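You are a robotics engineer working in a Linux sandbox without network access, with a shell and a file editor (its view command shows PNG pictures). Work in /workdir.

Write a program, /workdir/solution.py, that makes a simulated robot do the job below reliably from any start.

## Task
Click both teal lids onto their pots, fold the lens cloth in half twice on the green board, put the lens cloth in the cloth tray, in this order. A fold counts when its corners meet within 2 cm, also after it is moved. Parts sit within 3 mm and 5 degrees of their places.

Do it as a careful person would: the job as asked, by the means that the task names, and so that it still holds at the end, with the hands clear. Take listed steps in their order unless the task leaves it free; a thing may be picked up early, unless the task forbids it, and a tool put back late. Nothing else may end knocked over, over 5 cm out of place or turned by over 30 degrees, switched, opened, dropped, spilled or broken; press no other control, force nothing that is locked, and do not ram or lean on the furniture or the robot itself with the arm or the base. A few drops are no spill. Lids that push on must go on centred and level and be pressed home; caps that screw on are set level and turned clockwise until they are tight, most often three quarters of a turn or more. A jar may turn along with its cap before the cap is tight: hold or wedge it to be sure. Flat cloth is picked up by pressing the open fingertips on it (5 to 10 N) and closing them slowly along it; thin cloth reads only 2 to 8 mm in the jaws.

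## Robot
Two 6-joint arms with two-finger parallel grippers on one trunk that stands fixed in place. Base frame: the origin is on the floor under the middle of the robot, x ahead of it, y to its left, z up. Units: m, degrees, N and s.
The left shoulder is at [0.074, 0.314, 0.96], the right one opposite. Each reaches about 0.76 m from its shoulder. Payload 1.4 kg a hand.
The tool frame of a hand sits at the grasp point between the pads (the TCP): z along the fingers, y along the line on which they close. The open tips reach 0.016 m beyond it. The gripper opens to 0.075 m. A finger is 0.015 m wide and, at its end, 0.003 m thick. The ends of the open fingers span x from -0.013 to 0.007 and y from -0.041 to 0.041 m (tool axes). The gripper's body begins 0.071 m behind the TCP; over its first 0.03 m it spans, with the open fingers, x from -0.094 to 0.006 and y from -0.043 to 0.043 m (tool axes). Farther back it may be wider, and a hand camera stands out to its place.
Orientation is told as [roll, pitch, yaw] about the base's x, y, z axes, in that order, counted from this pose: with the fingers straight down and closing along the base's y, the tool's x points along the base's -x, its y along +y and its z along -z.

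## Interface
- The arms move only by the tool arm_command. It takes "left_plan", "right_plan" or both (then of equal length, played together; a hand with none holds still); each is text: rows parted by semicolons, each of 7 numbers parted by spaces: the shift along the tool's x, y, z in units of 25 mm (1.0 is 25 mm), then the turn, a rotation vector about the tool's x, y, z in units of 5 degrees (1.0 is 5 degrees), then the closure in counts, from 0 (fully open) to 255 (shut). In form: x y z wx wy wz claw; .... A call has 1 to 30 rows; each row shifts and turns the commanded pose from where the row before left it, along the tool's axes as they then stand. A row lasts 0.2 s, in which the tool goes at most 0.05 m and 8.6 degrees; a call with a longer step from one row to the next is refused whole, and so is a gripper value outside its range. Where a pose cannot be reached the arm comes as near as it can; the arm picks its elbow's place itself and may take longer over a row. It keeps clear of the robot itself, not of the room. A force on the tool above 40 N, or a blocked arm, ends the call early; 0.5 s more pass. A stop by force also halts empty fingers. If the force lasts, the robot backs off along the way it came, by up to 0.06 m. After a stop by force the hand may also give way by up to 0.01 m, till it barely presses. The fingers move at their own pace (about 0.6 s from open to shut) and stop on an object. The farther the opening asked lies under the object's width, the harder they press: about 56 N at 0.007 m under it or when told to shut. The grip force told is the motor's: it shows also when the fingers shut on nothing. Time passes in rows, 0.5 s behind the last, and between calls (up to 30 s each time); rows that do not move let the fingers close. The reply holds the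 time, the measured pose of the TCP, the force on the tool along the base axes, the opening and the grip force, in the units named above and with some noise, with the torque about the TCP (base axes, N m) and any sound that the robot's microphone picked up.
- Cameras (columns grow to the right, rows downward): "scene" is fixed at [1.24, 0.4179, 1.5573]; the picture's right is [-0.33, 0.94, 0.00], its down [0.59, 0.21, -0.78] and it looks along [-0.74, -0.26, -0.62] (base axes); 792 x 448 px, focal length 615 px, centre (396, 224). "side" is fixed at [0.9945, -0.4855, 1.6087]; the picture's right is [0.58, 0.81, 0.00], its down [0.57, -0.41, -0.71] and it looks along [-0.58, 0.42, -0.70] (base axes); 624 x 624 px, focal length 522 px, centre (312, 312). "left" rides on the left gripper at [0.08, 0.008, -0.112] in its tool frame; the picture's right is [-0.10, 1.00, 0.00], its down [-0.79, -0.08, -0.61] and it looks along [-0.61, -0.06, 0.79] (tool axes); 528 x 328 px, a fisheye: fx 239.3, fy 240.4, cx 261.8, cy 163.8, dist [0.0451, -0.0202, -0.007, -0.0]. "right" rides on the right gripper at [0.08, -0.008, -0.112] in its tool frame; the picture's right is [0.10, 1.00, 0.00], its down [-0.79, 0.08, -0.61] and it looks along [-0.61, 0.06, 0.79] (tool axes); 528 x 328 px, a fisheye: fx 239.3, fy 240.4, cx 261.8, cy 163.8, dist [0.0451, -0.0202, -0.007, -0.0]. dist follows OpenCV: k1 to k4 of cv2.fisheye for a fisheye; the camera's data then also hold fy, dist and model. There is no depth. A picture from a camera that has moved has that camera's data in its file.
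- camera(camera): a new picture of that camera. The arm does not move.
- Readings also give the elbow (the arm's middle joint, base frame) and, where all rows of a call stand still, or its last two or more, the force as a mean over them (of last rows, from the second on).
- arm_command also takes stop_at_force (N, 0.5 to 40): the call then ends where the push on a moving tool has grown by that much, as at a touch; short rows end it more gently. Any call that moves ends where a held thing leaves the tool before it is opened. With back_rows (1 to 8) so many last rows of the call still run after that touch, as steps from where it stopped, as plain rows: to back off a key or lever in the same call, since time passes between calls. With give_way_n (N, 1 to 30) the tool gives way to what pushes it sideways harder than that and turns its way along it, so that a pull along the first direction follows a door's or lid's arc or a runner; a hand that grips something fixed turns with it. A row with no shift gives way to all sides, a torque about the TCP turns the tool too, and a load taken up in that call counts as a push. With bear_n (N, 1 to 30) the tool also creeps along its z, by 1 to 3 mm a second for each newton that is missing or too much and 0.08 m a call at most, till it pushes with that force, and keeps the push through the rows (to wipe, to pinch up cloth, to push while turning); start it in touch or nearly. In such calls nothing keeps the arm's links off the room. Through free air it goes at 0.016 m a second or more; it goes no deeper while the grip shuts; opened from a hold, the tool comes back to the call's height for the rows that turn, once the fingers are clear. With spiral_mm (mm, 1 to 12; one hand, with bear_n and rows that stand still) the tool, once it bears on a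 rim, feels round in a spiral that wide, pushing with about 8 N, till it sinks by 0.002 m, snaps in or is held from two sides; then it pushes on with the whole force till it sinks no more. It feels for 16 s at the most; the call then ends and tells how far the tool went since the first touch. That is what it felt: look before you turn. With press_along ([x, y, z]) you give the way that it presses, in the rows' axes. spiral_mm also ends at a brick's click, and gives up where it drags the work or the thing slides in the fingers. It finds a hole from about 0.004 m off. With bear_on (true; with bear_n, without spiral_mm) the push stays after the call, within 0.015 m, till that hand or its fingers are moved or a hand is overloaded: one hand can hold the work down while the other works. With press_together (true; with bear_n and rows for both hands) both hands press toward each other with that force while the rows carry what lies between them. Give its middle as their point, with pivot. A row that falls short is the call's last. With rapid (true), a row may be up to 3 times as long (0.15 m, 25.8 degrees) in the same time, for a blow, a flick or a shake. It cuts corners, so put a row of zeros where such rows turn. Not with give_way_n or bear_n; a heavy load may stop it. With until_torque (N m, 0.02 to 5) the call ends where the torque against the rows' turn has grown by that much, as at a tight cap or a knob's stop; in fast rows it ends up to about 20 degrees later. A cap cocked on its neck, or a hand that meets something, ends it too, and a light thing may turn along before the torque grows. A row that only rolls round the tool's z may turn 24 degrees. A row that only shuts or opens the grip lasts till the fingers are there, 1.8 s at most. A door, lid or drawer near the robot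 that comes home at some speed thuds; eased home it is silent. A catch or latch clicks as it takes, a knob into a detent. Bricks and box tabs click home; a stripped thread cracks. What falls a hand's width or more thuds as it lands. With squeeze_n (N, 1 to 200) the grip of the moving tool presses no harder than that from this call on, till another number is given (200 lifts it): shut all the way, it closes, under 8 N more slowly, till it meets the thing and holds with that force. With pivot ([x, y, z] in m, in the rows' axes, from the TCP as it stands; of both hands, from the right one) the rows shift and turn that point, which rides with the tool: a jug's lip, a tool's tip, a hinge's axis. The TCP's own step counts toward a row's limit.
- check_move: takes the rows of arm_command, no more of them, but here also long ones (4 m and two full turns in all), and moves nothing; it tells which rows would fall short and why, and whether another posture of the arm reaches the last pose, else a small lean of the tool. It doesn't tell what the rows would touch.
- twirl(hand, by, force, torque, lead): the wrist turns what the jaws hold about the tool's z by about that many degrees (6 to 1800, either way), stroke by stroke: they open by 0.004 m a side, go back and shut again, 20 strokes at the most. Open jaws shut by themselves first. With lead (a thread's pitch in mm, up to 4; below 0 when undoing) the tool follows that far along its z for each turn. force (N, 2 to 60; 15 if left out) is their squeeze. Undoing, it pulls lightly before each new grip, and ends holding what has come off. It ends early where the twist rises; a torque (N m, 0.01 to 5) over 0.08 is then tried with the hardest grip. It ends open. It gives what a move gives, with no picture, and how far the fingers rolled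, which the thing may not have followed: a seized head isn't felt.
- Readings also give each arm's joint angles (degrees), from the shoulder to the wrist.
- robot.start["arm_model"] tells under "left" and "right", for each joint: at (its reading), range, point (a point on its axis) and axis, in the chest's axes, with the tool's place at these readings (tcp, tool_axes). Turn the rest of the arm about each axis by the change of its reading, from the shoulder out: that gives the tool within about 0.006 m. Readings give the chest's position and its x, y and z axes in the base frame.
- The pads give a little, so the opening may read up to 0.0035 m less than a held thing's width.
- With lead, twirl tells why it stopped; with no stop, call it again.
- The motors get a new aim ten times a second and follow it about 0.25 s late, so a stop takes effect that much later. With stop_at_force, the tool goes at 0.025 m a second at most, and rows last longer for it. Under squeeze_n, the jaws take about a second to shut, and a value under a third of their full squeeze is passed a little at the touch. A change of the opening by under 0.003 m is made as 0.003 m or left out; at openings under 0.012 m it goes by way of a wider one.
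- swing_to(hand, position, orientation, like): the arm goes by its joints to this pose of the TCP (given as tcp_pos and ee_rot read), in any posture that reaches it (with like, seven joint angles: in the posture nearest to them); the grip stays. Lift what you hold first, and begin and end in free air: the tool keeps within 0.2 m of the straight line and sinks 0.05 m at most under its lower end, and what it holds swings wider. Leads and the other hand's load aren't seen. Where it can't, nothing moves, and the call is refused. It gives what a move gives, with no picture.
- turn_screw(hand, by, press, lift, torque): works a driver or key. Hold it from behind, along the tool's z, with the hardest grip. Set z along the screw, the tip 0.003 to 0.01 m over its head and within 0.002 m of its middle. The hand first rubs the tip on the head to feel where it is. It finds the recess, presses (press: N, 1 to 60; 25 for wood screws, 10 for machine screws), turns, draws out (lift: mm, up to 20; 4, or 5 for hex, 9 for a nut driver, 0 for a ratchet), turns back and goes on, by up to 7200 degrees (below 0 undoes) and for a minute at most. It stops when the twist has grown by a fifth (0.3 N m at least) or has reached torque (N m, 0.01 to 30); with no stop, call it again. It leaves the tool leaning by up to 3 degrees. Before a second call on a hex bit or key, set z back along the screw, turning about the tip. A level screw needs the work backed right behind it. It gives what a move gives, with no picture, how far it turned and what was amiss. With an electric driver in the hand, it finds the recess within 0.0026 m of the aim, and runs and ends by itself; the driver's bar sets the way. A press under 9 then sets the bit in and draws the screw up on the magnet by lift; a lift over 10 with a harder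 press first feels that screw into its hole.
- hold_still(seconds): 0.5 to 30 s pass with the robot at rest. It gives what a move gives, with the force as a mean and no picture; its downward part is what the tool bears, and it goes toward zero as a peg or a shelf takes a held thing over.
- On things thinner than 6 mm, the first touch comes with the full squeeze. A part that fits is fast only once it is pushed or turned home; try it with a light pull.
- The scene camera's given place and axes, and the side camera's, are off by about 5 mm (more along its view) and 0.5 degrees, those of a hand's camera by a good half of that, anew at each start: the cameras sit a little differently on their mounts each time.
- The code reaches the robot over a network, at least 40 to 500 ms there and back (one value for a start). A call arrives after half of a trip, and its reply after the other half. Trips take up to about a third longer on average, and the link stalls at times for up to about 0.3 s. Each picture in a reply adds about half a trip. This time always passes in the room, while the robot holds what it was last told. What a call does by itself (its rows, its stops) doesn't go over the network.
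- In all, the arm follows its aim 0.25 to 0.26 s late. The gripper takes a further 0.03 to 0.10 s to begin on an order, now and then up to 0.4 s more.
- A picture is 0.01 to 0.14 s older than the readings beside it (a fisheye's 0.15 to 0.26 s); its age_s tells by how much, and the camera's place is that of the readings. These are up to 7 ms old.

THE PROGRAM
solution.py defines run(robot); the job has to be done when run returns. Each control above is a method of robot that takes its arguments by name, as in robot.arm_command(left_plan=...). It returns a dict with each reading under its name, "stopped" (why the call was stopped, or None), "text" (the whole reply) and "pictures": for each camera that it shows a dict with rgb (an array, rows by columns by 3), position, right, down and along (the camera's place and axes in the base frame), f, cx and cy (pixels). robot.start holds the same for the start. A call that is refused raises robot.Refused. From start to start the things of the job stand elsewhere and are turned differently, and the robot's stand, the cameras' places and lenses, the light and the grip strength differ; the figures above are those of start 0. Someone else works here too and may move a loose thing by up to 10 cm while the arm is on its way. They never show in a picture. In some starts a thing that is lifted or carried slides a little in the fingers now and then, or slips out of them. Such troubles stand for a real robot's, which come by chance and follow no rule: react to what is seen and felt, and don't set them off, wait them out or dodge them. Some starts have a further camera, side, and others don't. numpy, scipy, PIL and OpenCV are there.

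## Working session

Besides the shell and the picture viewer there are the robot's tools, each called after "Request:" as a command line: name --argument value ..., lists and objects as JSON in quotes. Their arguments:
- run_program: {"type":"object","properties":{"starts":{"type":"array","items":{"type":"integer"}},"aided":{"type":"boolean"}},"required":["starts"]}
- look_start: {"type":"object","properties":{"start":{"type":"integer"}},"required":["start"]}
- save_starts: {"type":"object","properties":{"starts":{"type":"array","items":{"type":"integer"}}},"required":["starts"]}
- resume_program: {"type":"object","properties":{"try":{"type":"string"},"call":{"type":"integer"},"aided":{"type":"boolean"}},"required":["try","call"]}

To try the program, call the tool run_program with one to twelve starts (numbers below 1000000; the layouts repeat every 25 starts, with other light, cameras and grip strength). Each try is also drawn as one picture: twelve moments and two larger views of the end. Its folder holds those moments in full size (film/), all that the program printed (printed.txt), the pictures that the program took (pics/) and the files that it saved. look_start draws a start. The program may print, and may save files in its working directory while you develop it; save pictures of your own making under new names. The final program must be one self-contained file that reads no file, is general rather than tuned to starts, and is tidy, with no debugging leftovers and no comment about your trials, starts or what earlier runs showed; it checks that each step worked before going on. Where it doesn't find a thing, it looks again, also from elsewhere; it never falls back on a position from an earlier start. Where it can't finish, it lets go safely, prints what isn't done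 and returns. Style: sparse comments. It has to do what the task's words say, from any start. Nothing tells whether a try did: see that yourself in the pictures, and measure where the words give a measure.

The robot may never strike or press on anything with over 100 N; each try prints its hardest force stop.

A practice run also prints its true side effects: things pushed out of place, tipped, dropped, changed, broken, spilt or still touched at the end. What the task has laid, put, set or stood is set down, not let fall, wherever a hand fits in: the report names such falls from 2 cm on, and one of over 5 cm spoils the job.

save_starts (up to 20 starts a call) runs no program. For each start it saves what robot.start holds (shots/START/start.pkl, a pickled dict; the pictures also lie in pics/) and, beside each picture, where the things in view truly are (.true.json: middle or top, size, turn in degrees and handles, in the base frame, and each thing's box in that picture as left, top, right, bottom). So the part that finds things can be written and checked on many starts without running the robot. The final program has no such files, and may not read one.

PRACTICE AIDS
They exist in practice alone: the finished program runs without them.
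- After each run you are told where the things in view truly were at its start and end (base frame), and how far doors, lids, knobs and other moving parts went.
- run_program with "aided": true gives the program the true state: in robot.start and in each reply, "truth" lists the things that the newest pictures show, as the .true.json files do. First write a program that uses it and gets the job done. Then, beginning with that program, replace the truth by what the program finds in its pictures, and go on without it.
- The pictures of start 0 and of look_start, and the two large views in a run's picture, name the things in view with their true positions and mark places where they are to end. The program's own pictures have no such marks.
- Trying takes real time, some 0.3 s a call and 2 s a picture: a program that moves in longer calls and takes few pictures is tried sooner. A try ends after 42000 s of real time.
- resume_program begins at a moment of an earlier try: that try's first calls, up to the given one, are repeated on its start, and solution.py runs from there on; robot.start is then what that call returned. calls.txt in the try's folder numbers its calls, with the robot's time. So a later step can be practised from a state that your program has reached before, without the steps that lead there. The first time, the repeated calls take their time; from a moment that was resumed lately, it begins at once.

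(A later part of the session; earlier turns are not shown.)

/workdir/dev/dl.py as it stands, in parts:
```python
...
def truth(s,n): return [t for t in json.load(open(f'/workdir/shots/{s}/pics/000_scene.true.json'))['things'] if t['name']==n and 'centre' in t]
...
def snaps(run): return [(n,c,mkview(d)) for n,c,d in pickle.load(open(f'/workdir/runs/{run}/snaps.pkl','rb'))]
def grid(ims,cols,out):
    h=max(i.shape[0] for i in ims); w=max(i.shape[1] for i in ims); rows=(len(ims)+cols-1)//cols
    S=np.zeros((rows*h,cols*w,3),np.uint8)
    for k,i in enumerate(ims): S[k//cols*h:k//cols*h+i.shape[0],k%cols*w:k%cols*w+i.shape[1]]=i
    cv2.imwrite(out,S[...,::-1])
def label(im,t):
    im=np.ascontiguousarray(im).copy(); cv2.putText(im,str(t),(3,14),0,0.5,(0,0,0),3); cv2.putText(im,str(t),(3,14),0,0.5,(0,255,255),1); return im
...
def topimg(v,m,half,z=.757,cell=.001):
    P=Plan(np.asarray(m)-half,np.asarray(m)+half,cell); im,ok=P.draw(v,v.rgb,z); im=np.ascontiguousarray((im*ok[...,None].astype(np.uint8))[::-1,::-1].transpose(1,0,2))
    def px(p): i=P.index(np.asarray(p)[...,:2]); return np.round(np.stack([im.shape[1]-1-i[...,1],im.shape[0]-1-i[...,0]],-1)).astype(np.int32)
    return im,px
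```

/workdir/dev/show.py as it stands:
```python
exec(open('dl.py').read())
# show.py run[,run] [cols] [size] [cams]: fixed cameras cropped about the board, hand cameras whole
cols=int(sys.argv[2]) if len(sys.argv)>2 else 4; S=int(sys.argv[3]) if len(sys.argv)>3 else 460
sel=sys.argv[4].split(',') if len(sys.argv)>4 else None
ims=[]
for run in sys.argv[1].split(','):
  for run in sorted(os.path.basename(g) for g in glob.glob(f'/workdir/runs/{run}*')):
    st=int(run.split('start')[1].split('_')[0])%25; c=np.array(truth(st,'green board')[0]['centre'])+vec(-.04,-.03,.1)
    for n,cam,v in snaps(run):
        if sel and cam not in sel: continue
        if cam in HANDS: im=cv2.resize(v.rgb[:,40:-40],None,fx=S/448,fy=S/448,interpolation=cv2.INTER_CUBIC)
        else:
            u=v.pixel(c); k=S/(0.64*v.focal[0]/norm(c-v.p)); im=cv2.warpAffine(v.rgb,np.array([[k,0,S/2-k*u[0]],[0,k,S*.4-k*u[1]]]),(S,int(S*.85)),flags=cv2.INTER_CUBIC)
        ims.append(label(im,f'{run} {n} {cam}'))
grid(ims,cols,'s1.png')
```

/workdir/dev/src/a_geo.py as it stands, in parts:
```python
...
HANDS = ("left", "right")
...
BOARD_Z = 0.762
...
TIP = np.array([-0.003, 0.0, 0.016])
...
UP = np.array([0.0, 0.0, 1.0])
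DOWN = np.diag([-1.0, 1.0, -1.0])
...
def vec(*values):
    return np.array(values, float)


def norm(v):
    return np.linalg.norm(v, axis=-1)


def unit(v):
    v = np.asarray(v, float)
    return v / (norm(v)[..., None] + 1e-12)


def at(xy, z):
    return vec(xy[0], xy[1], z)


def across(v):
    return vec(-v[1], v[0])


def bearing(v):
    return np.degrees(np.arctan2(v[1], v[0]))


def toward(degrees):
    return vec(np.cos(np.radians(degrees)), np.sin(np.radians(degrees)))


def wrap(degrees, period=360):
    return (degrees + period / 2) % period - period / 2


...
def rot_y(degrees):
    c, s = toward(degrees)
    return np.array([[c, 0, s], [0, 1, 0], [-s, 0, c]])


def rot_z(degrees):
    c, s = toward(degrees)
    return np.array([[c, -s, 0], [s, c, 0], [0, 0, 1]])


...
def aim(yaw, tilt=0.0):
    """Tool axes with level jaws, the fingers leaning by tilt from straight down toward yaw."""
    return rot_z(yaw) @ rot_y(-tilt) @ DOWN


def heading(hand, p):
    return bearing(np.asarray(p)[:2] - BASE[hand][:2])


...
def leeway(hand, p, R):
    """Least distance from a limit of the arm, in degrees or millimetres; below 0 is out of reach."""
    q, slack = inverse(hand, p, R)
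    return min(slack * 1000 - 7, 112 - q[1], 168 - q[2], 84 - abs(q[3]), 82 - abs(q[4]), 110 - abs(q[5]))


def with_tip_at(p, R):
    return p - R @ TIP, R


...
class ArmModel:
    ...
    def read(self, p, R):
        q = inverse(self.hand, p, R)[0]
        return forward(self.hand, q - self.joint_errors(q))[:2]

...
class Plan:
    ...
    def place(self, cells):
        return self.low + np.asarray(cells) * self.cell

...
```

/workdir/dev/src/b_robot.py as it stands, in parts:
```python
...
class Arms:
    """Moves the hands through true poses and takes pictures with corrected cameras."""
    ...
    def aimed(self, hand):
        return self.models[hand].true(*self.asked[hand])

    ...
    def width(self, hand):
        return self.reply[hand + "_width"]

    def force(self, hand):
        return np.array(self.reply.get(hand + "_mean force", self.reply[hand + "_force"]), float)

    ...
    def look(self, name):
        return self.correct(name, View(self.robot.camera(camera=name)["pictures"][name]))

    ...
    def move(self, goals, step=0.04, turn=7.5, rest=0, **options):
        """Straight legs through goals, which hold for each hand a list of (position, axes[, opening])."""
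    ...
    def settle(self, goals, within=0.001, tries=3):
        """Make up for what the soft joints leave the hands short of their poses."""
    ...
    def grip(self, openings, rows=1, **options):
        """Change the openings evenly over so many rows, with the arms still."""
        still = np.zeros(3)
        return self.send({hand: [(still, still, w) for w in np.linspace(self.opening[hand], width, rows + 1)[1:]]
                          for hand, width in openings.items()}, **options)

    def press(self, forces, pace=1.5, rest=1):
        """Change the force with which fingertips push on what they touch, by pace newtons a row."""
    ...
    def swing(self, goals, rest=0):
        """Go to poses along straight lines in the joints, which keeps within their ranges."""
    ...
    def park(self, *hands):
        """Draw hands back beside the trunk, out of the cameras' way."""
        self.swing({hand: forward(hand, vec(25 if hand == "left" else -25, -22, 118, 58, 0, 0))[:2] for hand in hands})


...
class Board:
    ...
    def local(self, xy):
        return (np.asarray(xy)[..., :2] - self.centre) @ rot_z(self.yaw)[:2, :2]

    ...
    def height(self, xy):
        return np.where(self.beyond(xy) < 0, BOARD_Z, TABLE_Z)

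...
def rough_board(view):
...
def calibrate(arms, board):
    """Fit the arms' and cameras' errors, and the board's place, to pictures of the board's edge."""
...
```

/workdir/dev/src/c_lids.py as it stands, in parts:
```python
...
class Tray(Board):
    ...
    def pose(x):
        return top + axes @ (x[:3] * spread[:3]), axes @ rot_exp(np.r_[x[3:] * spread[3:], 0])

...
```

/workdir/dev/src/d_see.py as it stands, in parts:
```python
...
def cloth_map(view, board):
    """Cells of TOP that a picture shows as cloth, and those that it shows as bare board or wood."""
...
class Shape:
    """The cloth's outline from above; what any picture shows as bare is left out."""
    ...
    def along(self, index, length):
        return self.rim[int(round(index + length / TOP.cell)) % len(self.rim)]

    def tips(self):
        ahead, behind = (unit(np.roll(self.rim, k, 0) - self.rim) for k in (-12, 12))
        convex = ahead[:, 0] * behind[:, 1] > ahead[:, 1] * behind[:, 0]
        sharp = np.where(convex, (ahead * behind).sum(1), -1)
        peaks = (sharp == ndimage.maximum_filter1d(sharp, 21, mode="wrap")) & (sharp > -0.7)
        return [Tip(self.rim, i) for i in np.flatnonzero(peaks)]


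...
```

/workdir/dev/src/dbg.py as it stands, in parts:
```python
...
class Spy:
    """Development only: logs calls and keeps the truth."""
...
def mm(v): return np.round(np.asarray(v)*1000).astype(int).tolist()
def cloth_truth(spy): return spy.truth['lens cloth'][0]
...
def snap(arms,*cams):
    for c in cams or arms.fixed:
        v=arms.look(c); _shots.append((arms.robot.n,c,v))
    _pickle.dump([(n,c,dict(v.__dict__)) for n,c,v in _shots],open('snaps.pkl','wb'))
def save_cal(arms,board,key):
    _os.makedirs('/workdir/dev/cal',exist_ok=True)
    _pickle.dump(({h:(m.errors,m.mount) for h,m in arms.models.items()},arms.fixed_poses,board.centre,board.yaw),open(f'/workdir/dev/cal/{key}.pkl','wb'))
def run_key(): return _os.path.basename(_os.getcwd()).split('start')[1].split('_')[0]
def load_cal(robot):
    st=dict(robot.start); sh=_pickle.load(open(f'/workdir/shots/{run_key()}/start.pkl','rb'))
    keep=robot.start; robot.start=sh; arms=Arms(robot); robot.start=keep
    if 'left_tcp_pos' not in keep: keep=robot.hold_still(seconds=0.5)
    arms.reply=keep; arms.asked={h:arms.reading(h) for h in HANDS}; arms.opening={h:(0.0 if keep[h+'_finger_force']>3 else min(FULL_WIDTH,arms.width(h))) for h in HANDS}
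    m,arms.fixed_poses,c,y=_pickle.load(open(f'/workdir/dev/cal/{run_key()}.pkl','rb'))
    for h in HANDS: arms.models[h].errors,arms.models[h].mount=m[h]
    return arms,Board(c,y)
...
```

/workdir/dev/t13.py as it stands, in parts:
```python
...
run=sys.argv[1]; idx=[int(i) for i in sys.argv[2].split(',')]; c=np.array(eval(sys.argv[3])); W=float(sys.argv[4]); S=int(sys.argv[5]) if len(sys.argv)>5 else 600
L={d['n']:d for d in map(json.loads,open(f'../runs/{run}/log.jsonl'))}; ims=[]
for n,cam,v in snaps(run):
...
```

View /workdir/dev/s1.png

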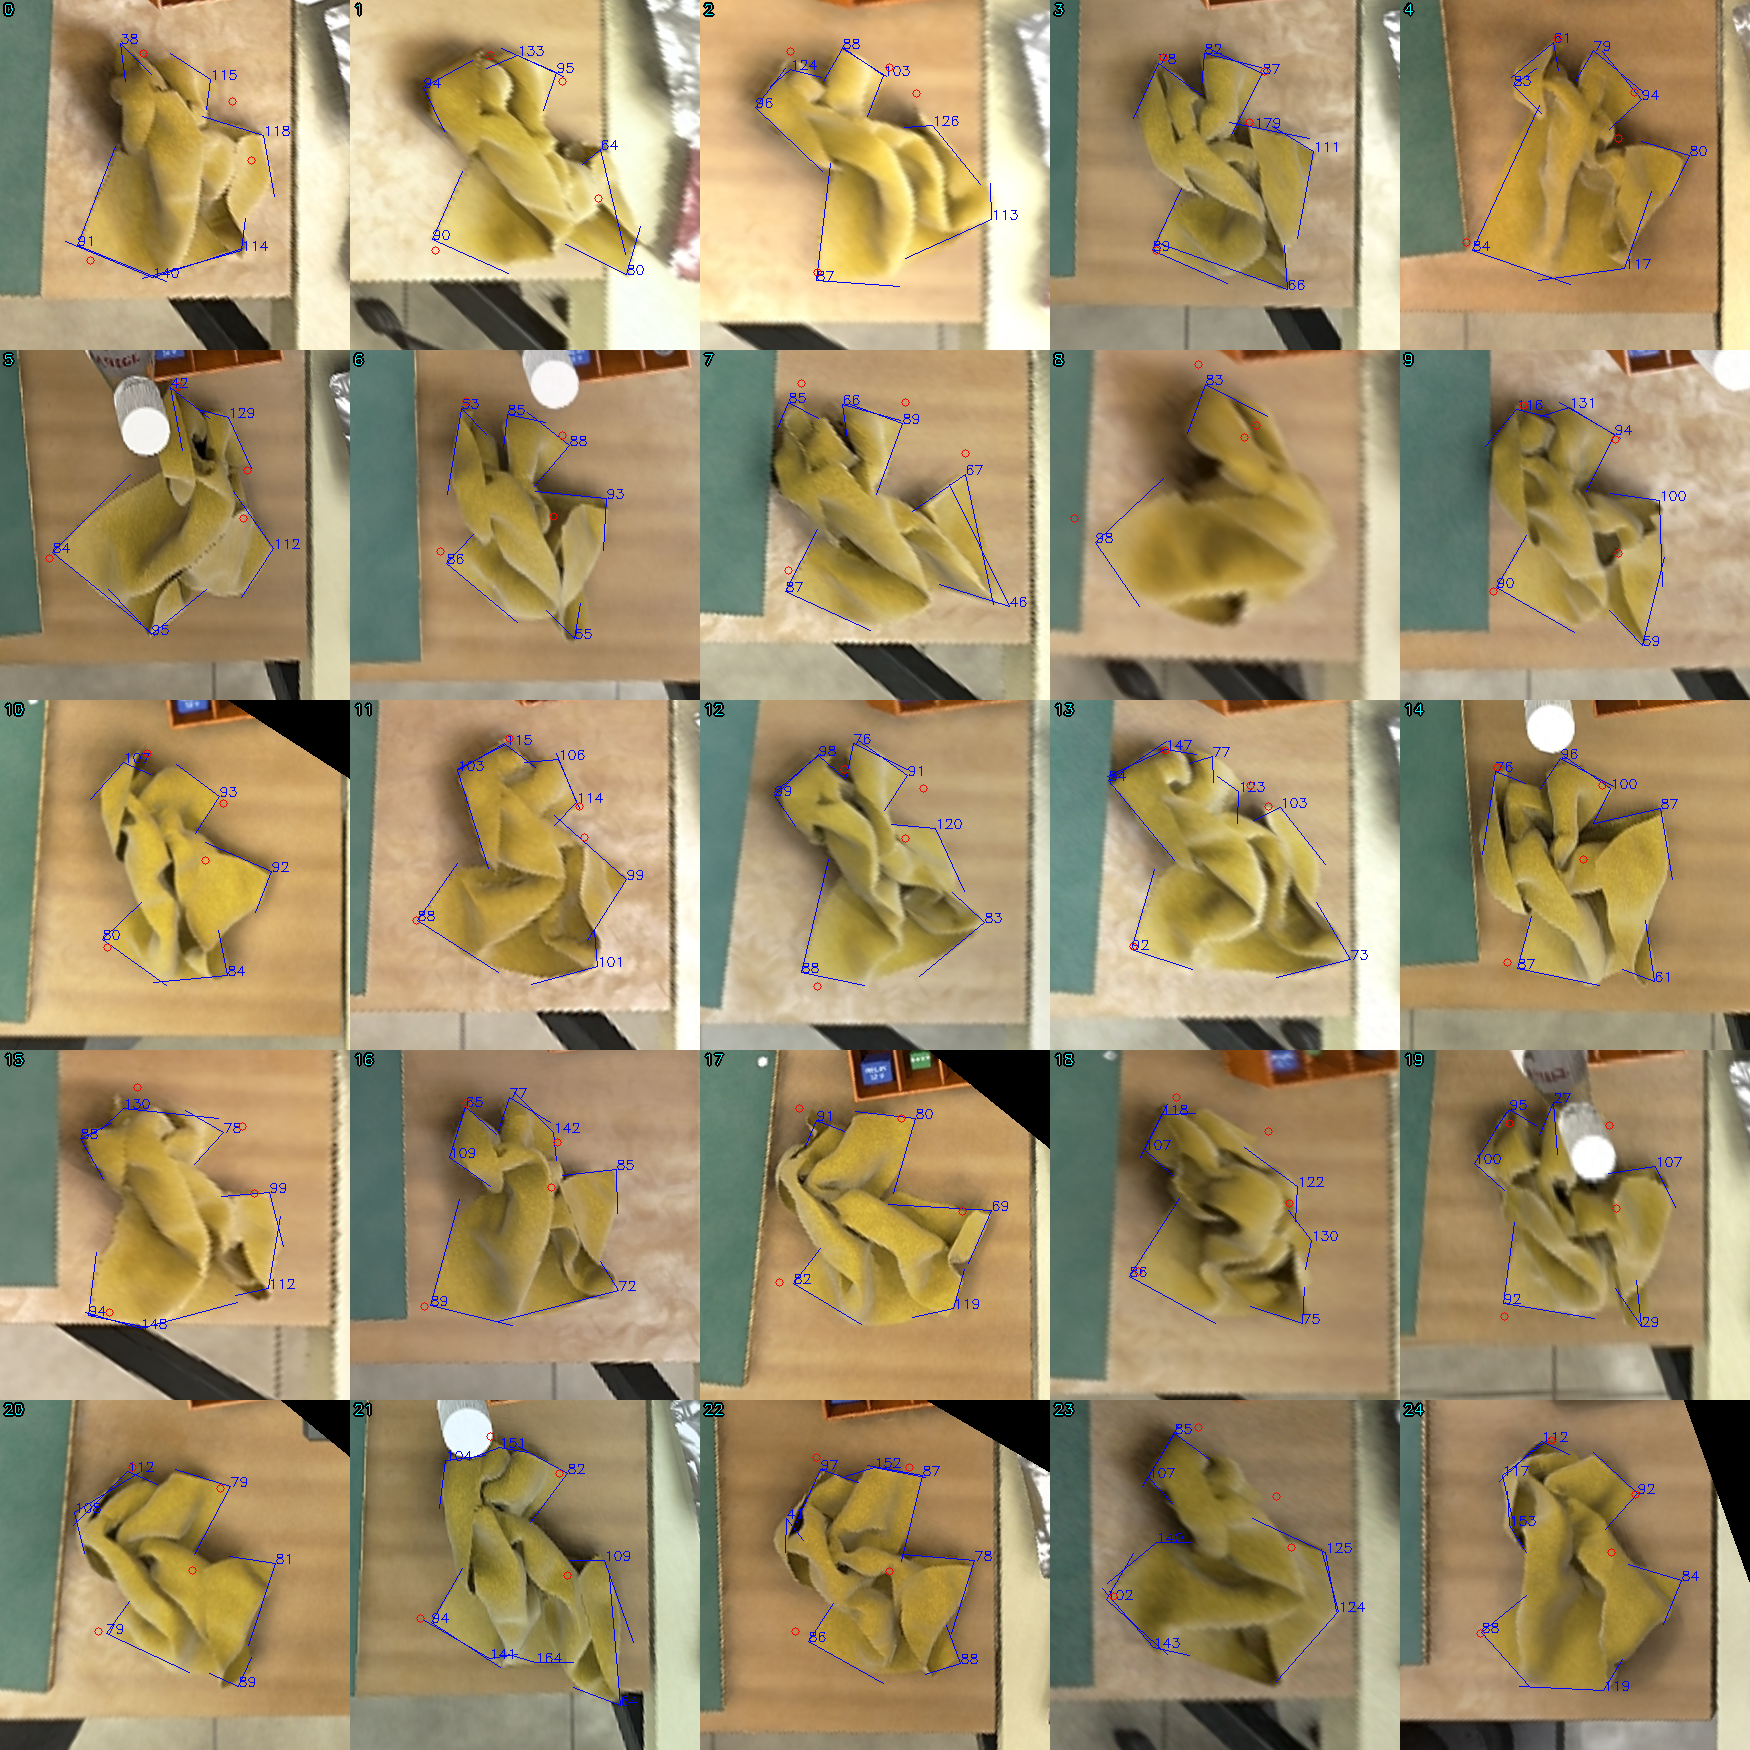

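```bash
cd /workdir/dev; cat > src/f_cloth.py <<'E'


# ---------------------------------------------------------------- handling the cloth

def leaning(hand, p, yaw):
    """Pose with the fingertips at p and that yaw, leaning outward no more than reach asks."""
    out = heading(hand, p)
    roll = rot_z(np.clip(wrap(yaw - out), -100, 100))
    poses = [with_tip_at(p, rot_z(out) @ rot_y(-tilt) @ roll @ DOWN) for tilt in np.arange(0, 100, 2.5)]
    return max(poses, key=lambda pose: min(leeway(hand, *pose), 4))


def touching(p, R):
    """Pose in which the lowest edge of the fingers' ends lies at p."""
    return p - R @ (TIP + vec(min(0.01, -R[2, 0] * 0.07), 0, 0)), R


def pinch_aim(hand, p, ridge, turn=0.0):
    """Axes in reach with level jaws, which pinch up a ridge as near that bearing as can be and can then turn."""
    out = heading(hand, p)
    yaws = ridge + np.arange(-180, 180, 7.5)
    costs = (np.abs(wrap(yaws - ridge, 180)) + np.maximum(np.abs(wrap(yaws + turn - out)) - 90, 0)
             + np.abs(wrap(yaws - out)) / 100)
    for yaw in yaws[np.argsort(costs)]:
        for tilt in np.arange(0, 33, 2.5):
            if all(leeway(hand, *touching(p + rise * UP, aim(yaw, tilt))) > 1 for rise in (0, 0.03)):
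                return aim(yaw, tilt)
    return None


class Slip(Trouble):
    """The cloth is not held or does not lie as meant; another try may do better."""


class Cloth:
    """Pinches, carries and lays the cloth. A hand's pull is the bearing along which the cloth leaves it."""

    OPEN = 0.035

    def __init__(self, arms, board):
        self.arms, self.board = arms, board
        self.twist = {}

    def see(self):
        shape = Shape([cloth_map(self.arms.look(name), self.board) for name in self.arms.fixed])
        return shape

    def spot(self, x, y, height):
        return at(self.board.place((x, y)), BOARD_Z + height)

    def holds(self, hand):
        return self.arms.width(hand) > 0.0005

    def pinch(self, targets, force=7):
        """targets hold for each hand the place, the ridge's bearing, and the pull now and later."""
        arms, places, aims = self.arms, {}, {}
        for hand, (xy, ridge, pull, later) in targets.items():
            places[hand] = at(xy, self.board.height(xy))
            aims[hand] = pinch_aim(hand, places[hand], ridge, later - pull)
            if aims[hand] is None:
                raise Slip("the cloth is out of reach")
        yaws = {hand: bearing(R[:, 1]) - 90 for hand, R in aims.items()}

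        def above(rise):
            return {hand: touching(p + rise * UP, aims[hand]) for hand, p in places.items()}

        arms.swing({hand: (*leaning(hand, p + 0.1 * UP, yaws[hand]), self.OPEN) for hand, p in places.items()})
        arms.move({hand: [pose] for hand, pose in above(0.02).items()}, step=0.03, rest=1)
        arms.settle(above(0.016), 0.002, 1)
        arms.move({hand: [pose] for hand, pose in above(0.003).items()}, step=0.008)
        arms.press({hand: -force * UP for hand in targets})
        arms.grip({hand: 0.0 for hand in targets}, 6, squeeze_n=200)
        for h in targets: print(f'[{arms.robot.n}] t{arms.robot.t} pinch', h, 'yaw', round(yaws[h]), 'want', round(targets[h][1]), 'tilt', round(np.degrees(np.arccos(-aims[h][2,2]))), 'off', mm(arms.pose(h)[0] - above(0)[h][0]), np.round(arms.force(h)), 'w', arms.width(h))  # DEBUG
        arms.press({hand: 0 for hand in targets}, pace=4, rest=0)
        self.twist.update({hand: yaws[hand] - target[2] for hand, target in targets.items()})
        arms.move({hand: [pose] for hand, pose in above(0.02).items()}, step=0.01, rest=1)
        self.check()

    def check(self):
        if not all(self.holds(hand) for hand in self.twist):
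            raise Slip("the cloth is not in the fingers")

    def carry(self, paths, step=0.03, rest=0):
        """paths hold for each hand a list of the fingertips' places and pulls."""
        self.arms.move({hand: [leaning(hand, p, pull + self.twist[hand]) for p, pull in path]
                        for hand, path in paths.items()}, step=step, rest=rest)
        self.check()

    def carry_taut(self, path, span, **options):
        """Both hands keep span apart; path lists their middle and the bearing from the right to the left one."""
        self.carry({hand: [(p + sense * at(toward(way), 0) * span / 2, way + 90 + 90 * sense) for p, way in path]
                    for hand, sense in (("left", 1), ("right", -1))}, **options)

    def let_go(self, *hands):
        arms = self.arms
        arms.grip({hand: self.OPEN for hand in hands}, 3)
        arms.move({hand: [leaning(hand, arms.tip(hand) + 0.08 * UP, bearing(arms.aimed(hand)[1][:, 1]) - 90)]
                   for hand in hands}, step=0.03)
        for hand in hands:
            self.twist.pop(hand, None)
        arms.park(*hands)

    def pinch_edge(self, shape):
        """The right hand takes an edge a little way from a corner, so that the cloth will hang askew."""
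        tip = min(shape.tips(), key=lambda tip: norm(tip.place) + max(abs(tip.angle - 90) - 12, 0) / 100)
        side = int(np.argmax(tip.runs))
        sense, length = 1 - 2 * side, np.clip(tip.runs[side] - 0.01, 0.07, 0.1)
        way = unit(shape.along(tip.index, sense * length) - tip.place)
        pull = bearing(way) + sense * 50
        print('  corner', mm(tip.place), round(tip.angle), mm(tip.runs), 'side', side, 'pull', round(pull))  # DEBUG
        self.pinch({"right": (tip.place + length * way + 0.016 * sense * across(way), pull, pull, 90)})

    def trail(self):
        """Hang the cloth from the right hand and draw it over the board; returns the corner that trails."""
        arms, depth = self.arms, -0.09
        for _ in range(3):
            here, pull = arms.tip("right"), bearing(arms.aimed("right")[1][:, 1]) - 90 - self.twist["right"]
            start, way = self.spot(depth, 0.13, 0.41), self.board.yaw + 90
            self.carry({"right": [(at(here + (start - here) * t, z), pull) for t, z in ((0, 0.88), (0.15, 1.05), (0.4, 1.17))]})
            arms.swing({"right": leaning("right", start, way + self.twist["right"])}, rest=3)
            note(self, 'hang')  # DEBUG
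            self.carry({"right": [(self.spot(depth, y, z), way) for y, z in (
                (0.13, 0.37), (0.08, 0.33), (-0.02, 0.27), (-0.1, 0.19), (-0.18, 0.11), (-0.26, 0.04))]}, rest=1)
            note(self, 'trail')  # DEBUG
            held = arms.tip("right")[:2]
            tip = max(self.see().tips(), key=lambda tip: (tip.place - held) @ toward(way))
            x = self.board.local(tip.place)[0]
            print('  tail', mm(tip.place), round(tip.angle), mm(tip.runs), 'from hand', mm(norm(tip.place - held)), 'x', mm(x))  # DEBUG
            if x > -0.16 and pinch_aim("left", at(tip.place, BOARD_Z), 0) is not None:
                return tip
            depth = np.clip(depth - 0.09 - x, -0.17, 0)
        raise Slip("no corner came within reach")

    def lay(self, span, length, x):
        """Lift the cloth taut between the hands and lay it toward the robot, so that they end at x."""
        left, right = self.arms.tip("left"), self.arms.tip("right")
        middle, way, yaw = (left + right) / 2, bearing(left - right), self.board.yaw + 90
        far = x + length - 0.01
        self.carry_taut([(middle + 0.06 * UP, way), (middle + 0.2 * UP, way + 0.3 * wrap(yaw - way)),
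                         (self.spot(x + 0.1, 0, length + 0.04), yaw), (self.spot(far, 0, length + 0.03), yaw)], span, rest=3)
        note(self, 'taut')  # DEBUG
        self.carry_taut([(self.spot(far + (x - far) * a, 0, 0.012 + length * b), yaw)
                         for a, b in ((0.05, 0.9), (0.25, 0.68), (0.5, 0.45), (0.75, 0.22), (1, 0))], span, rest=1)

    def span(self):
        return norm(self.arms.tip("left") - self.arms.tip("right"))

    def spread(self):
        self.pinch_edge(self.see())
        tip = self.trail()
        pull = bearing(tip.inward)
        self.pinch({"left": (tip.place + 0.028 * tip.inward, pull + 90, pull, -90)})
        self.lay(self.span() + 0.012, 0.24, -0.16)
        self.let_go("right")
        note(self, 'triangle')  # DEBUG
        held = self.arms.tip("left")[:2]
        tip = max(self.see().tips(), key=lambda tip: self.board.local(tip.place)[0])
        pull = bearing(held - tip.place)
        print('  apex', mm(tip.place), round(tip.angle), mm(tip.runs), 'from hand', mm(norm(tip.place - held)))  # DEBUG
        self.pinch({"right": (tip.place + 0.028 * tip.inward, pull + 90, pull, 90)})
        self.lay(self.span() + 0.008, 0.29, -0.13)
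        self.let_go(*HANDS)
        note(self, 'flat')  # DEBUG
E
cat >> src/dbg.py <<'E'
def note(cl,t,*cams):
    a=cl.arms; snap(a,*(cams or ['scene'])); c=cloth_truth(a.robot)
    print(f'[{a.robot.n}] t{a.robot.t}',t,mm(c['own_corners']),'open',c['lies_open'],'top',c['top_z'],*[f'{h[0]}{mm(a.tip(h))} w{a.width(h)}' for h in cl.twist])
def begin(robot):
    spy=Spy(robot)
    if _os.path.exists(f'/workdir/dev/cal/{run_key()}.pkl'):
        arms,board=load_cal(spy)
        if spy.start.get('time',1)==0: arms.park(*HANDS)
    else:
        arms=Arms(spy); board=rough_board(arms.look('scene')); arms.park(*HANDS); board,ok=calibrate(arms,board); print('calibrated',ok); save_cal(arms,board,run_key())
    return arms,board
E
cat > src/e_s.py <<'E'
def run(robot):
    arms,board=begin(robot); cl=Cloth(arms,board)
    try: cl.spread()
    except Trouble as e: print('TROUBLE',e); note(cl,'trouble')
E
cat src/e_l.py; cat > b <<'E'
#!/bin/bash
cd /workdir/dev; ./build.sh a_geo.py b_robot.py c_lids.py d_see.py f_cloth.py dbg.py "$@"
E
chmod +x b; ./b e_s.py
```

```text
def run(robot):
    spy=Spy(robot); arms=Arms(spy)
    board=rough_board(View(robot.start['pictures']['scene']))
    arms.park('left'); board,ok=calibrate(arms,board); save_cal(arms,board,run_key()); print('cal',ok,spy.n)
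    Lids(arms,board).run(); arms.park('left'); snap(arms,'scene')
built
```

Request:
run_program --starts '[0,17,4,2]' --aided true

```text
start 0: the program ran to its end; ended at 16 s after 12 calls; force stops 0; side effects: optics cloth is still touched; picture: runs/022_start0/film.png
truly, at the start (base frame, m): lens pad holder middle [0.554, 0.279, 0.774], turned -89.0 degrees; teal lid middle [0.434, 0.369, 0.756], turned -79.0 degrees; teal lid middle [0.454, 0.281, 0.756], turned -73.0 degrees; lens cloth middle [0.469, -0.308, 0.77], its own corners [[0.567, -0.278, 0.751], [0.519, -0.367, 0.751], [0.489, -0.356, 0.781], [0.36, -0.224, 0.751]], 30% lying open; green board top [0.494, -0.007, 0.762], turned -92.0 degrees; cloth tray top [0.45, 0.581, 0.754], turned -89.0 degrees; green board middle [0.494, -0.007, 0.756], turned -92.0 degrees; cloth tray middle [0.45, 0.581, 0.76], turned -89.0 degrees
truly, at the end (base frame, m): lens pad holder middle [0.554, 0.279, 0.774], turned -89.0 degrees; teal lid middle [0.434, 0.369, 0.756], turned -79.0 degrees; teal lid middle [0.454, 0.281, 0.756], turned -73.0 degrees; lens cloth middle [0.465, -0.305, 0.764], its own corners [[0.565, -0.278, 0.762], [0.521, -0.368, 0.751], [0.485, -0.349, 0.785], [0.365, -0.223, 0.751]], 32% lying open; green board top [0.494, -0.007, 0.762], turned -92.0 degrees; cloth tray top [0.45, 0.581, 0.754], turned -89.0 degrees; relay middle [0.649, -0.296, 0.765], turned -82.0 degrees; terminal block middle [0.657, -0.338, 0.76], turned -82.0 degrees; open parts tray middle [0.675, -0.335, 0.767], turned -82.0 degrees; relay middle [0.685, -0.291, 0.765], turned -82.0 degrees; capacitor middle [0.664, -0.379, 0.77], turned -82.0 degrees; terminal block middle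 [0.689, -0.333, 0.76], turned -82.0 degrees; green board middle [0.494, -0.007, 0.756], turned -92.0 degrees; capacitor middle [0.697, -0.374, 0.77], turned -82.0 degrees; antistatic bag middle [0.55, -0.535, 0.77], turned -78.0 degrees; antistatic bag middle [0.38, -0.56, 0.761], turned -100.0 degrees
  corner [350, -225] 87 [86, 110] side 1 pull -73
[9] t13.7 pinch right yaw -73 want -73 tilt 0 off [4, 1, 3] [-0. -0.  8.] w 0.0
TROUBLE the cloth is not in the fingers
[12] t16.1 trouble [[565, -278, 762], [521, -368, 751], [485, -349, 785], [365, -223, 751]] open 0.32 top 0.8 r[432, -276, 763] w0.0

start 17: the program ran to its end; ended at 118 s after 58 calls; force stops 0; side effects: none; picture: runs/022_start17/film.png
truly, at the start (base frame, m): lens pad holder middle [0.617, 0.142, 0.774], turned 6.0 degrees; teal lid middle [0.499, 0.18, 0.756], turned -89.0 degrees; teal lid middle [0.469, 0.089, 0.756], turned -84.0 degrees; lens cloth middle [0.556, -0.477, 0.769], its own corners [[0.655, -0.427, 0.755], [0.643, -0.528, 0.751], [0.567, -0.592, 0.78], [0.479, -0.406, 0.751]], 30% lying open; green board top [0.567, -0.198, 0.762], turned -96.0 degrees; cloth tray top [0.539, 0.358, 0.754], turned -86.0 degrees; cloth tray middle [0.539, 0.358, 0.76], turned -86.0 degrees; green board middle [0.567, -0.198, 0.756], turned -96.0 degrees
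truly, at the end (base frame, m): lens pad holder middle [0.617, 0.142, 0.774], turned 6.0 degrees; teal lid middle [0.499, 0.18, 0.756], turned -89.0 degrees; teal lid middle [0.469, 0.089, 0.756], turned -84.0 degrees; lens cloth middle [0.549, -0.194, 0.764], its own corners [[0.437, -0.323, 0.77], [0.479, -0.031, 0.763], [0.712, -0.061, 0.767], [0.653, -0.37, 0.763]], 81% lying open; green board top [0.567, -0.198, 0.762], turned -96.0 degrees; cloth tray top [0.539, 0.358, 0.754], turned -86.0 degrees; cloth tray middle [0.539, 0.358, 0.76], turned -86.0 degrees; green board middle [0.567, -0.198, 0.756], turned -96.0 degrees
  corner [483, -407] 77 [90, 62] side 0 pull -70
[9] t14.8 pinch right yaw 88 want -70 tilt 0 off [-1, 0, 5] [-1.  1. 10.] w 0.0018
[14] t27.5 hang [[518, -142, 892], [493, -36, 826], [507, -16, 985], [522, -68, 1098]] open 0.13 top 1.179 r[496, -64, 1174] w0.0018
[16] t33.2 trail [[494, -259, 762], [531, -133, 763], [474, -258, 775], [468, -432, 751]] open 0.34 top 0.811 r[454, -446, 804] w0.0018
  tail [534, -135] 95 [214, 70] from hand 321 x -46
[21] t41.4 hang [[426, -106, 884], [444, -64, 822], [463, -12, 986], [479, -64, 1094]] open 0.13 top 1.178 r[451, -56, 1174] w0.0018
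[23] t47.1 trail [[398, -254, 766], [479, -121, 763], [383, -242, 759], [436, -462, 751]] open 0.4 top 0.814 r[415, -443, 808] w0.0018
  tail [478, -125] 102 [134, 94] from hand 325 x -103
[31] t61.5 pinch left yaw -39 want -2 tilt 32 off [0, -1, 4] [-0.  0.  8.] w 0.002
[35] t69.2 taut [[658, -183, 832], [658, -43, 1008], [549, -243, 905], [649, -400, 960]] open 0.23 top 1.05 r[622, -360, 1029] w0.0018 l[654, -63, 1035] w0.0018
[40] t80.3 triangle [[644, -210, 763], [421, -17, 762], [449, -204, 763], [469, -373, 773]] open 0.54 top 0.788 l[441, -32, 777] w0.0018
  apex [653, -214] 87 [256, 278] from hand 280
[48] t94.5 pinch right yaw 50 want 230 tilt 28 off [-9, 6, 4] [-0.  0.  9.] w 0.0018
[53] t105.1 taut [[711, -336, 1083], [747, -88, 1054], [754, -68, 803], [661, -346, 792]] open 0.11 top 1.101 l[731, -95, 1079] w0.0018 r[704, -340, 1087] w0.0018
[58] t117.5 flat [[437, -323, 770], [479, -31, 763], [712, -61, 767], [653, -370, 763]] open 0.81 top 0.783

start 4: the program ran to its end; ended at 17 s after 12 calls; force stops 0; side effects: optics cloth is still touched; picture: runs/022_start4/film.png
truly, at the start (base frame, m): lens pad holder middle [0.509, 0.213, 0.774], turned 112.0 degrees; teal lid middle [0.382, 0.276, 0.756], turned -100.0 degrees; teal lid middle [0.393, 0.153, 0.756], turned -74.0 degrees; lens cloth middle [0.418, -0.41, 0.772], its own corners [[0.516, -0.393, 0.751], [0.463, -0.47, 0.752], [0.437, -0.455, 0.792], [0.312, -0.302, 0.751]], 30% lying open; green board top [0.468, -0.102, 0.762], turned -84.0 degrees; cloth tray top [0.385, 0.45, 0.754], turned -92.0 degrees; cloth tray middle [0.385, 0.45, 0.76], turned -92.0 degrees; green board middle [0.468, -0.102, 0.756], turned -84.0 degrees; memory chip middle [0.604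, 0.594, 0.757], turned -90.0 degrees; microchip middle [0.604, 0.646, 0.757], turned -90.0 degrees
truly, at the end (base frame, m): lens pad holder middle [0.509, 0.213, 0.774], turned 112.0 degrees; teal lid middle [0.382, 0.276, 0.756], turned -100.0 degrees; teal lid middle [0.393, 0.153, 0.756], turned -74.0 degrees; lens cloth middle [0.419, -0.408, 0.771], its own corners [[0.515, -0.394, 0.751], [0.463, -0.47, 0.751], [0.435, -0.454, 0.792], [0.327, -0.298, 0.751]], 30% lying open; green board top [0.468, -0.102, 0.762], turned -84.0 degrees; cloth tray top [0.385, 0.45, 0.754], turned -92.0 degrees; relay middle [0.599, -0.396, 0.765], turned -82.0 degrees; terminal block middle [0.607, -0.438, 0.76], turned -82.0 degrees; relay middle [0.635, -0.391, 0.765], turned -82.0 degrees; open parts tray middle [0.625, -0.435, 0.767], turned -82.0 degrees; capacitor middle [0.614, -0.479, 0.77], turned -82.0 degrees; terminal block middle [0.639, -0.433, 0.76], turned -82.0 degrees; green board middle [0.468, -0.102, 0.756], turned -84.0 degrees; capacitor middle [0.647, -0.474, 0.77], turned -82.0 degrees; cloth tray middle [0.385, 0.45, 0.76], turned -92.0 degrees; antistatic bag middle [0.5, -0.635, 0.77], turned -78.0 degrees
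  corner [308, -309] 86 [92, 158] side 1 pull -72
[9] t14.6 pinch right yaw -259 want -72 tilt 0 off [0, 1, 3] [-0.  1.  8.] w 0.0003
TROUBLE the cloth is not in the fingers
[12] t16.8 trouble [[515, -394, 751], [463, -470, 751], [435, -454, 792], [327, -298, 751]] open 0.3 top 0.81 r[389, -361, 765] w0.0003

start 2: the program ran to its end; ended at 100 s after 50 calls; force stops 0; side effects: none; picture: runs/022_start2/film.png
truly, at the start (base frame, m): lens pad holder middle [0.572, 0.31, 0.774], turned 7.0 degrees; teal lid middle [0.448, 0.355, 0.756], turned -97.0 degrees; teal lid middle [0.429, 0.282, 0.756], turned -96.0 degrees; lens cloth middle [0.476, -0.309, 0.769], its own corners [[0.568, -0.243, 0.757], [0.55, -0.348, 0.751], [0.53, -0.355, 0.769], [0.346, -0.274, 0.753]], 29% lying open; green board top [0.541, 0.052, 0.762], turned -89.0 degrees; cloth tray top [0.47, 0.565, 0.754], turned -73.0 degrees; cloth tray middle [0.47, 0.565, 0.76], turned -73.0 degrees; green board middle [0.541, 0.052, 0.756], turned -89.0 degrees
truly, at the end (base frame, m): lens pad holder middle [0.572, 0.31, 0.774], turned 7.0 degrees; teal lid middle [0.448, 0.355, 0.756], turned -97.0 degrees; teal lid middle [0.429, 0.282, 0.756], turned -96.0 degrees; lens cloth middle [0.524, 0.068, 0.766], its own corners [[0.643, 0.239, 0.761], [0.374, 0.182, 0.79], [0.406, -0.084, 0.783], [0.682, -0.059, 0.763]], 84% lying open; green board top [0.541, 0.052, 0.762], turned -89.0 degrees; cloth tray top [0.47, 0.565, 0.754], turned -73.0 degrees; antistatic bag middle [0.38, -0.56, 0.761], turned -100.0 degrees; cloth tray middle [0.47, 0.565, 0.76], turned -73.0 degrees; grey instrument box middle [0.215, -0.725, 0.845], turned -86.0 degrees; antistatic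 bag middle [0.55, -0.535, 0.77], turned -78.0 degrees; stubby power driver middle [0.493, -0.675, 0.772], turned -28.0 degrees; capacitor middle [0.664, -0.379, 0.77], turned -82.0 degrees; relay middle [0.649, -0.296, 0.765], turned -82.0 degrees
  corner [328, -277] 78 [76, 118] side 1 pull -59
[9] t13.5 pinch right yaw -59 want -59 tilt 0 off [3, 3, 6] [-0. -0.  8.] w 0.0059
[14] t25.3 hang [[479, 180, 958], [398, 223, 918], [482, 193, 967], [493, 147, 1076]] open 0.13 top 1.181 r[435, 180, 1171] w0.0018
[16] t30.7 trail [[480, -91, 762], [418, 44, 766], [490, -20, 763], [541, -149, 751]] open 0.29 top 0.809 r[454, -204, 800] w0.0018
  tail [406, 46] 97 [72, 106] from hand 255 x -124
[24] t43.2 pinch left yaw 29 want 29 tilt 0 off [0, 1, 0] [0. 0. 7.] w 0.0018
[28] t50.9 taut [[607, -19, 842], [611, 175, 1026], [662, 30, 831], [655, -86, 927]] open 0.21 top 1.056 r[604, -63, 1032] w0.0018 l[595, 173, 1038] w0.0018
[33] t61.4 triangle [[533, -14, 763], [377, 177, 763], [594, 14, 763], [493, -101, 763]] open 0.42 top 0.798 l[367, 172, 772] w0.0018
  apex [588, 17] 84 [122, 116] from hand 270
[41] t79.8 pinch right yaw 55 want 235 tilt 30 off [-9, 5, 2] [0. 1. 8.] w 0.0018
[45] t88.5 taut [[676, 207, 795], [692, 184, 1071], [690, -68, 1073], [680, -72, 771]] open 0.07 top 1.101 l[673, 183, 1079] w0.0018 r[681, -69, 1084] w0.0014
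[50] t99.3 flat [[643, 239, 761], [374, 182, 790], [406, -84, 783], [682, -59, 763]] open 0.84 top 0.803
```

```bash
cd /workdir/dev; tail -n 30 ../runs/022*/printed.txt | cut -c1-200; python3 show.py 022 6 320
```

```text
==> ../runs/022_start0/printed.txt <==
  corner [350, -225] 87 [86, 110] side 1 pull -73
[9] t13.7 pinch right yaw -73 want -73 tilt 0 off [4, 1, 3] [-0. -0.  8.] w 0.0
TROUBLE the cloth is not in the fingers
[12] t16.1 trouble [[565, -278, 762], [521, -368, 751], [485, -349, 785], [365, -223, 751]] open 0.32 top 0.8 r[432, -276, 763] w0.0

==> ../runs/022_start17/printed.txt <==
  corner [483, -407] 77 [90, 62] side 0 pull -70
[9] t14.8 pinch right yaw 88 want -70 tilt 0 off [-1, 0, 5] [-1.  1. 10.] w 0.0018
[14] t27.5 hang [[518, -142, 892], [493, -36, 826], [507, -16, 985], [522, -68, 1098]] open 0.13 top 1.179 r[496, -64, 1174] w0.0018
[16] t33.2 trail [[494, -259, 762], [531, -133, 763], [474, -258, 775], [468, -432, 751]] open 0.34 top 0.811 r[454, -446, 804] w0.0018
  tail [534, -135] 95 [214, 70] from hand 321 x -46
[21] t41.4 hang [[426, -106, 884], [444, -64, 822], [463, -12, 986], [479, -64, 1094]] open 0.13 top 1.178 r[451, -56, 1174] w0.0018
[23] t47.1 trail [[398, -254, 766], [479, -121, 763], [383, -242, 759], [436, -462, 751]] open 0.4 top 0.814 r[415, -443, 808] w0.0018
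  tail [478, -125] 102 [134, 94] from hand 325 x -103
[31] t61.5 pinch left yaw -39 want -2 tilt 32 off [0, -1, 4] [-0.  0.  8.] w 0.002
[35] t69.2 taut [[658, -183, 832], [658, -43, 1008], [549, -243, 905], [649, -400, 960]] open 0.23 top 1.05 r[622, -360, 1029] w0.0018 l[654, -63, 1035] w0.0018
[40] t80.3 triangle [[644, -210, 763], [421, -17, 762], [449, -204, 763], [469, -373, 773]] open 0.54 top 0.788 l[441, -32, 777] w0.0018
  apex [653, -214] 87 [256, 278] from hand 280
[48] t94.5 pinch right yaw 50 want 230 tilt 28 off [-9, 6, 4] [-0.  0.  9.] w 0.0018
[53] t105.1 taut [[711, -336, 1083], [747, -88, 1054], [754, -68, 803], [661, -346, 792]] open 0.11 top 1.101 l[731, -95, 1079] w0.0018 r[704, -340, 1087] w0.0018
[58] t117.5 flat [[437, -323, 770], [479, -31, 763], [712, -61, 767], [653, -370, 763]] open 0.81 top 0.783

==> ../runs/022_start2/printed.txt <==
  corner [328, -277] 78 [76, 118] side 1 pull -59
[9] t13.5 pinch right yaw -59 want -59 tilt 0 off [3, 3, 6] [-0. -0.  8.] w 0.0059
[14] t25.3 hang [[479, 180, 958], [398, 223, 918], [482, 193, 967], [493, 147, 1076]] open 0.13 top 1.181 r[435, 180, 1171] w0.0018
[16] t30.7 trail [[480, -91, 762], [418, 44, 766], [490, -20, 763], [541, -149, 751]] open 0.29 top 0.809 r[454, -204, 800] w0.0018
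  tail [406, 46] 97 [72, 106] from hand 255 x -124
[24] t43.2 pinch left yaw 29 want 29 tilt 0 off [0, 1, 0] [0. 0. 7.] w 0.0018
[28] t50.9 taut [[607, -19, 842], [611, 175, 1026], [662, 30, 831], [655, -86, 927]] open 0.21 top 1.056 r[604, -63, 1032] w0.0018 l[595, 173, 1038] w0.0018
[33] t61.4 triangle [[533, -14, 763], [377, 177, 763], [594, 14, 763], [493, -101, 763]] open 0.42 top 0.798 l[367, 172, 772] w0.0018
  apex [588, 17] 84 [122, 116] from hand 270
[41] t79.8 pinch right yaw 55 want 235 tilt 30 off [-9, 5, 2] [0. 1. 8.] w 0.0018
[45] t88.5 taut [[676, 207, 795], [692, 184, 1071], [690, -68, 1073], [680, -72, 771]] open 0.07 top 1.101 l[673, 183, 1079] w0.0018 r[681, -69, 1084] w0.0014
[50] t99.3 flat [[643, 239, 761], [374, 182, 790], [406, -84, 783], [682, -59, 763]] open 0.84 top 0.803

==> ../runs/022_start4/printed.txt <==
  corner [308, -309] 86 [92, 158] side 1 pull -72
[9] t14.6 pinch right yaw -259 want -72 tilt 0 off [0, 1, 3] [-0.  1.  8.] w 0.0003
TROUBLE the cloth is not in the fingers
[12] t16.8 trouble [[515, -394, 751], [463, -470, 751], [435, -454, 792], [327, -298, 751]] open 0.3 top 0.81 r[389, -361, 765] w0.0003
```

View /workdir/dev/s1.png

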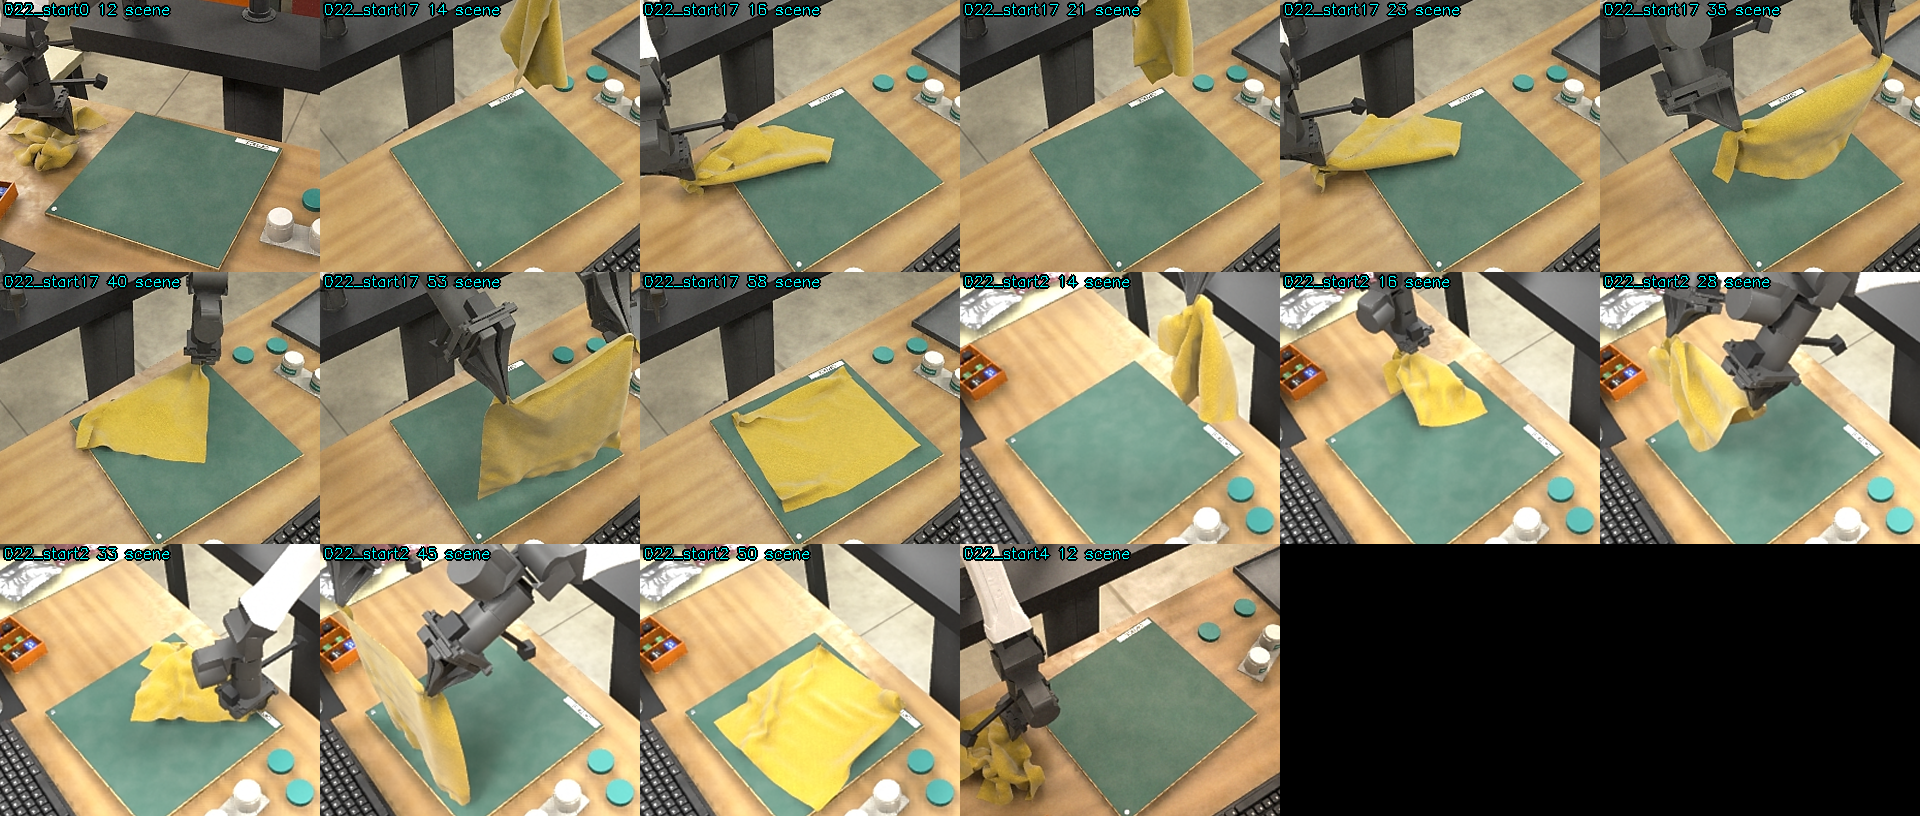

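```bash
cd /workdir/dev; cat > top.py <<'E'
exec(open('dl.py').read())
# top.py run:n[,n] ... : pictures redrawn from above with true corners
ims=[]; half=float(os.environ.get('H',.21)); cell=float(os.environ.get('C',.0009))
for a in sys.argv[1:]:
    pre,ns=a.split(':') if ':' in a else (a,None)
    for run in sorted(os.path.basename(g) for g in glob.glob(f'/workdir/runs/{pre}*')):
        L={d['n']:d for d in map(json.loads,open(f'../runs/{run}/log.jsonl'))}; st=int(run.split('start')[1].split('_')[0])%25
        sn=snaps(run)
        for n,cam,v in sn:
            if ns and str(n) not in ns.split(',') and not(ns=='last' and n==sn[-1][0]): continue
            T=[t for t in L[n]['truth'] if t['name']=='lens cloth']
            m=np.array(T[0]['centre'][:2]) if T else np.array(truth(st,'green board')[0]['centre'][:2])
            im,px=topimg(v,m,half,z=.763,cell=cell)
            for t in T:
                for j,p in enumerate(t['own_corners']): w=tuple(px(p).tolist()); cv2.circle(im,w,3,(255,0,0),1); cv2.putText(im,str(j),w,0,.5,(255,0,0),1)
            ims.append(label(im,f'{run} {n} {cam}'))
grid(ims,min(len(ims),int(os.environ.get('N',4))),'s1.png')
E
python3 top.py 022_start17:23,40,58 022_start0:12 022_start2:16,33,50 022_start4:12
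```

```text
(no output)
```

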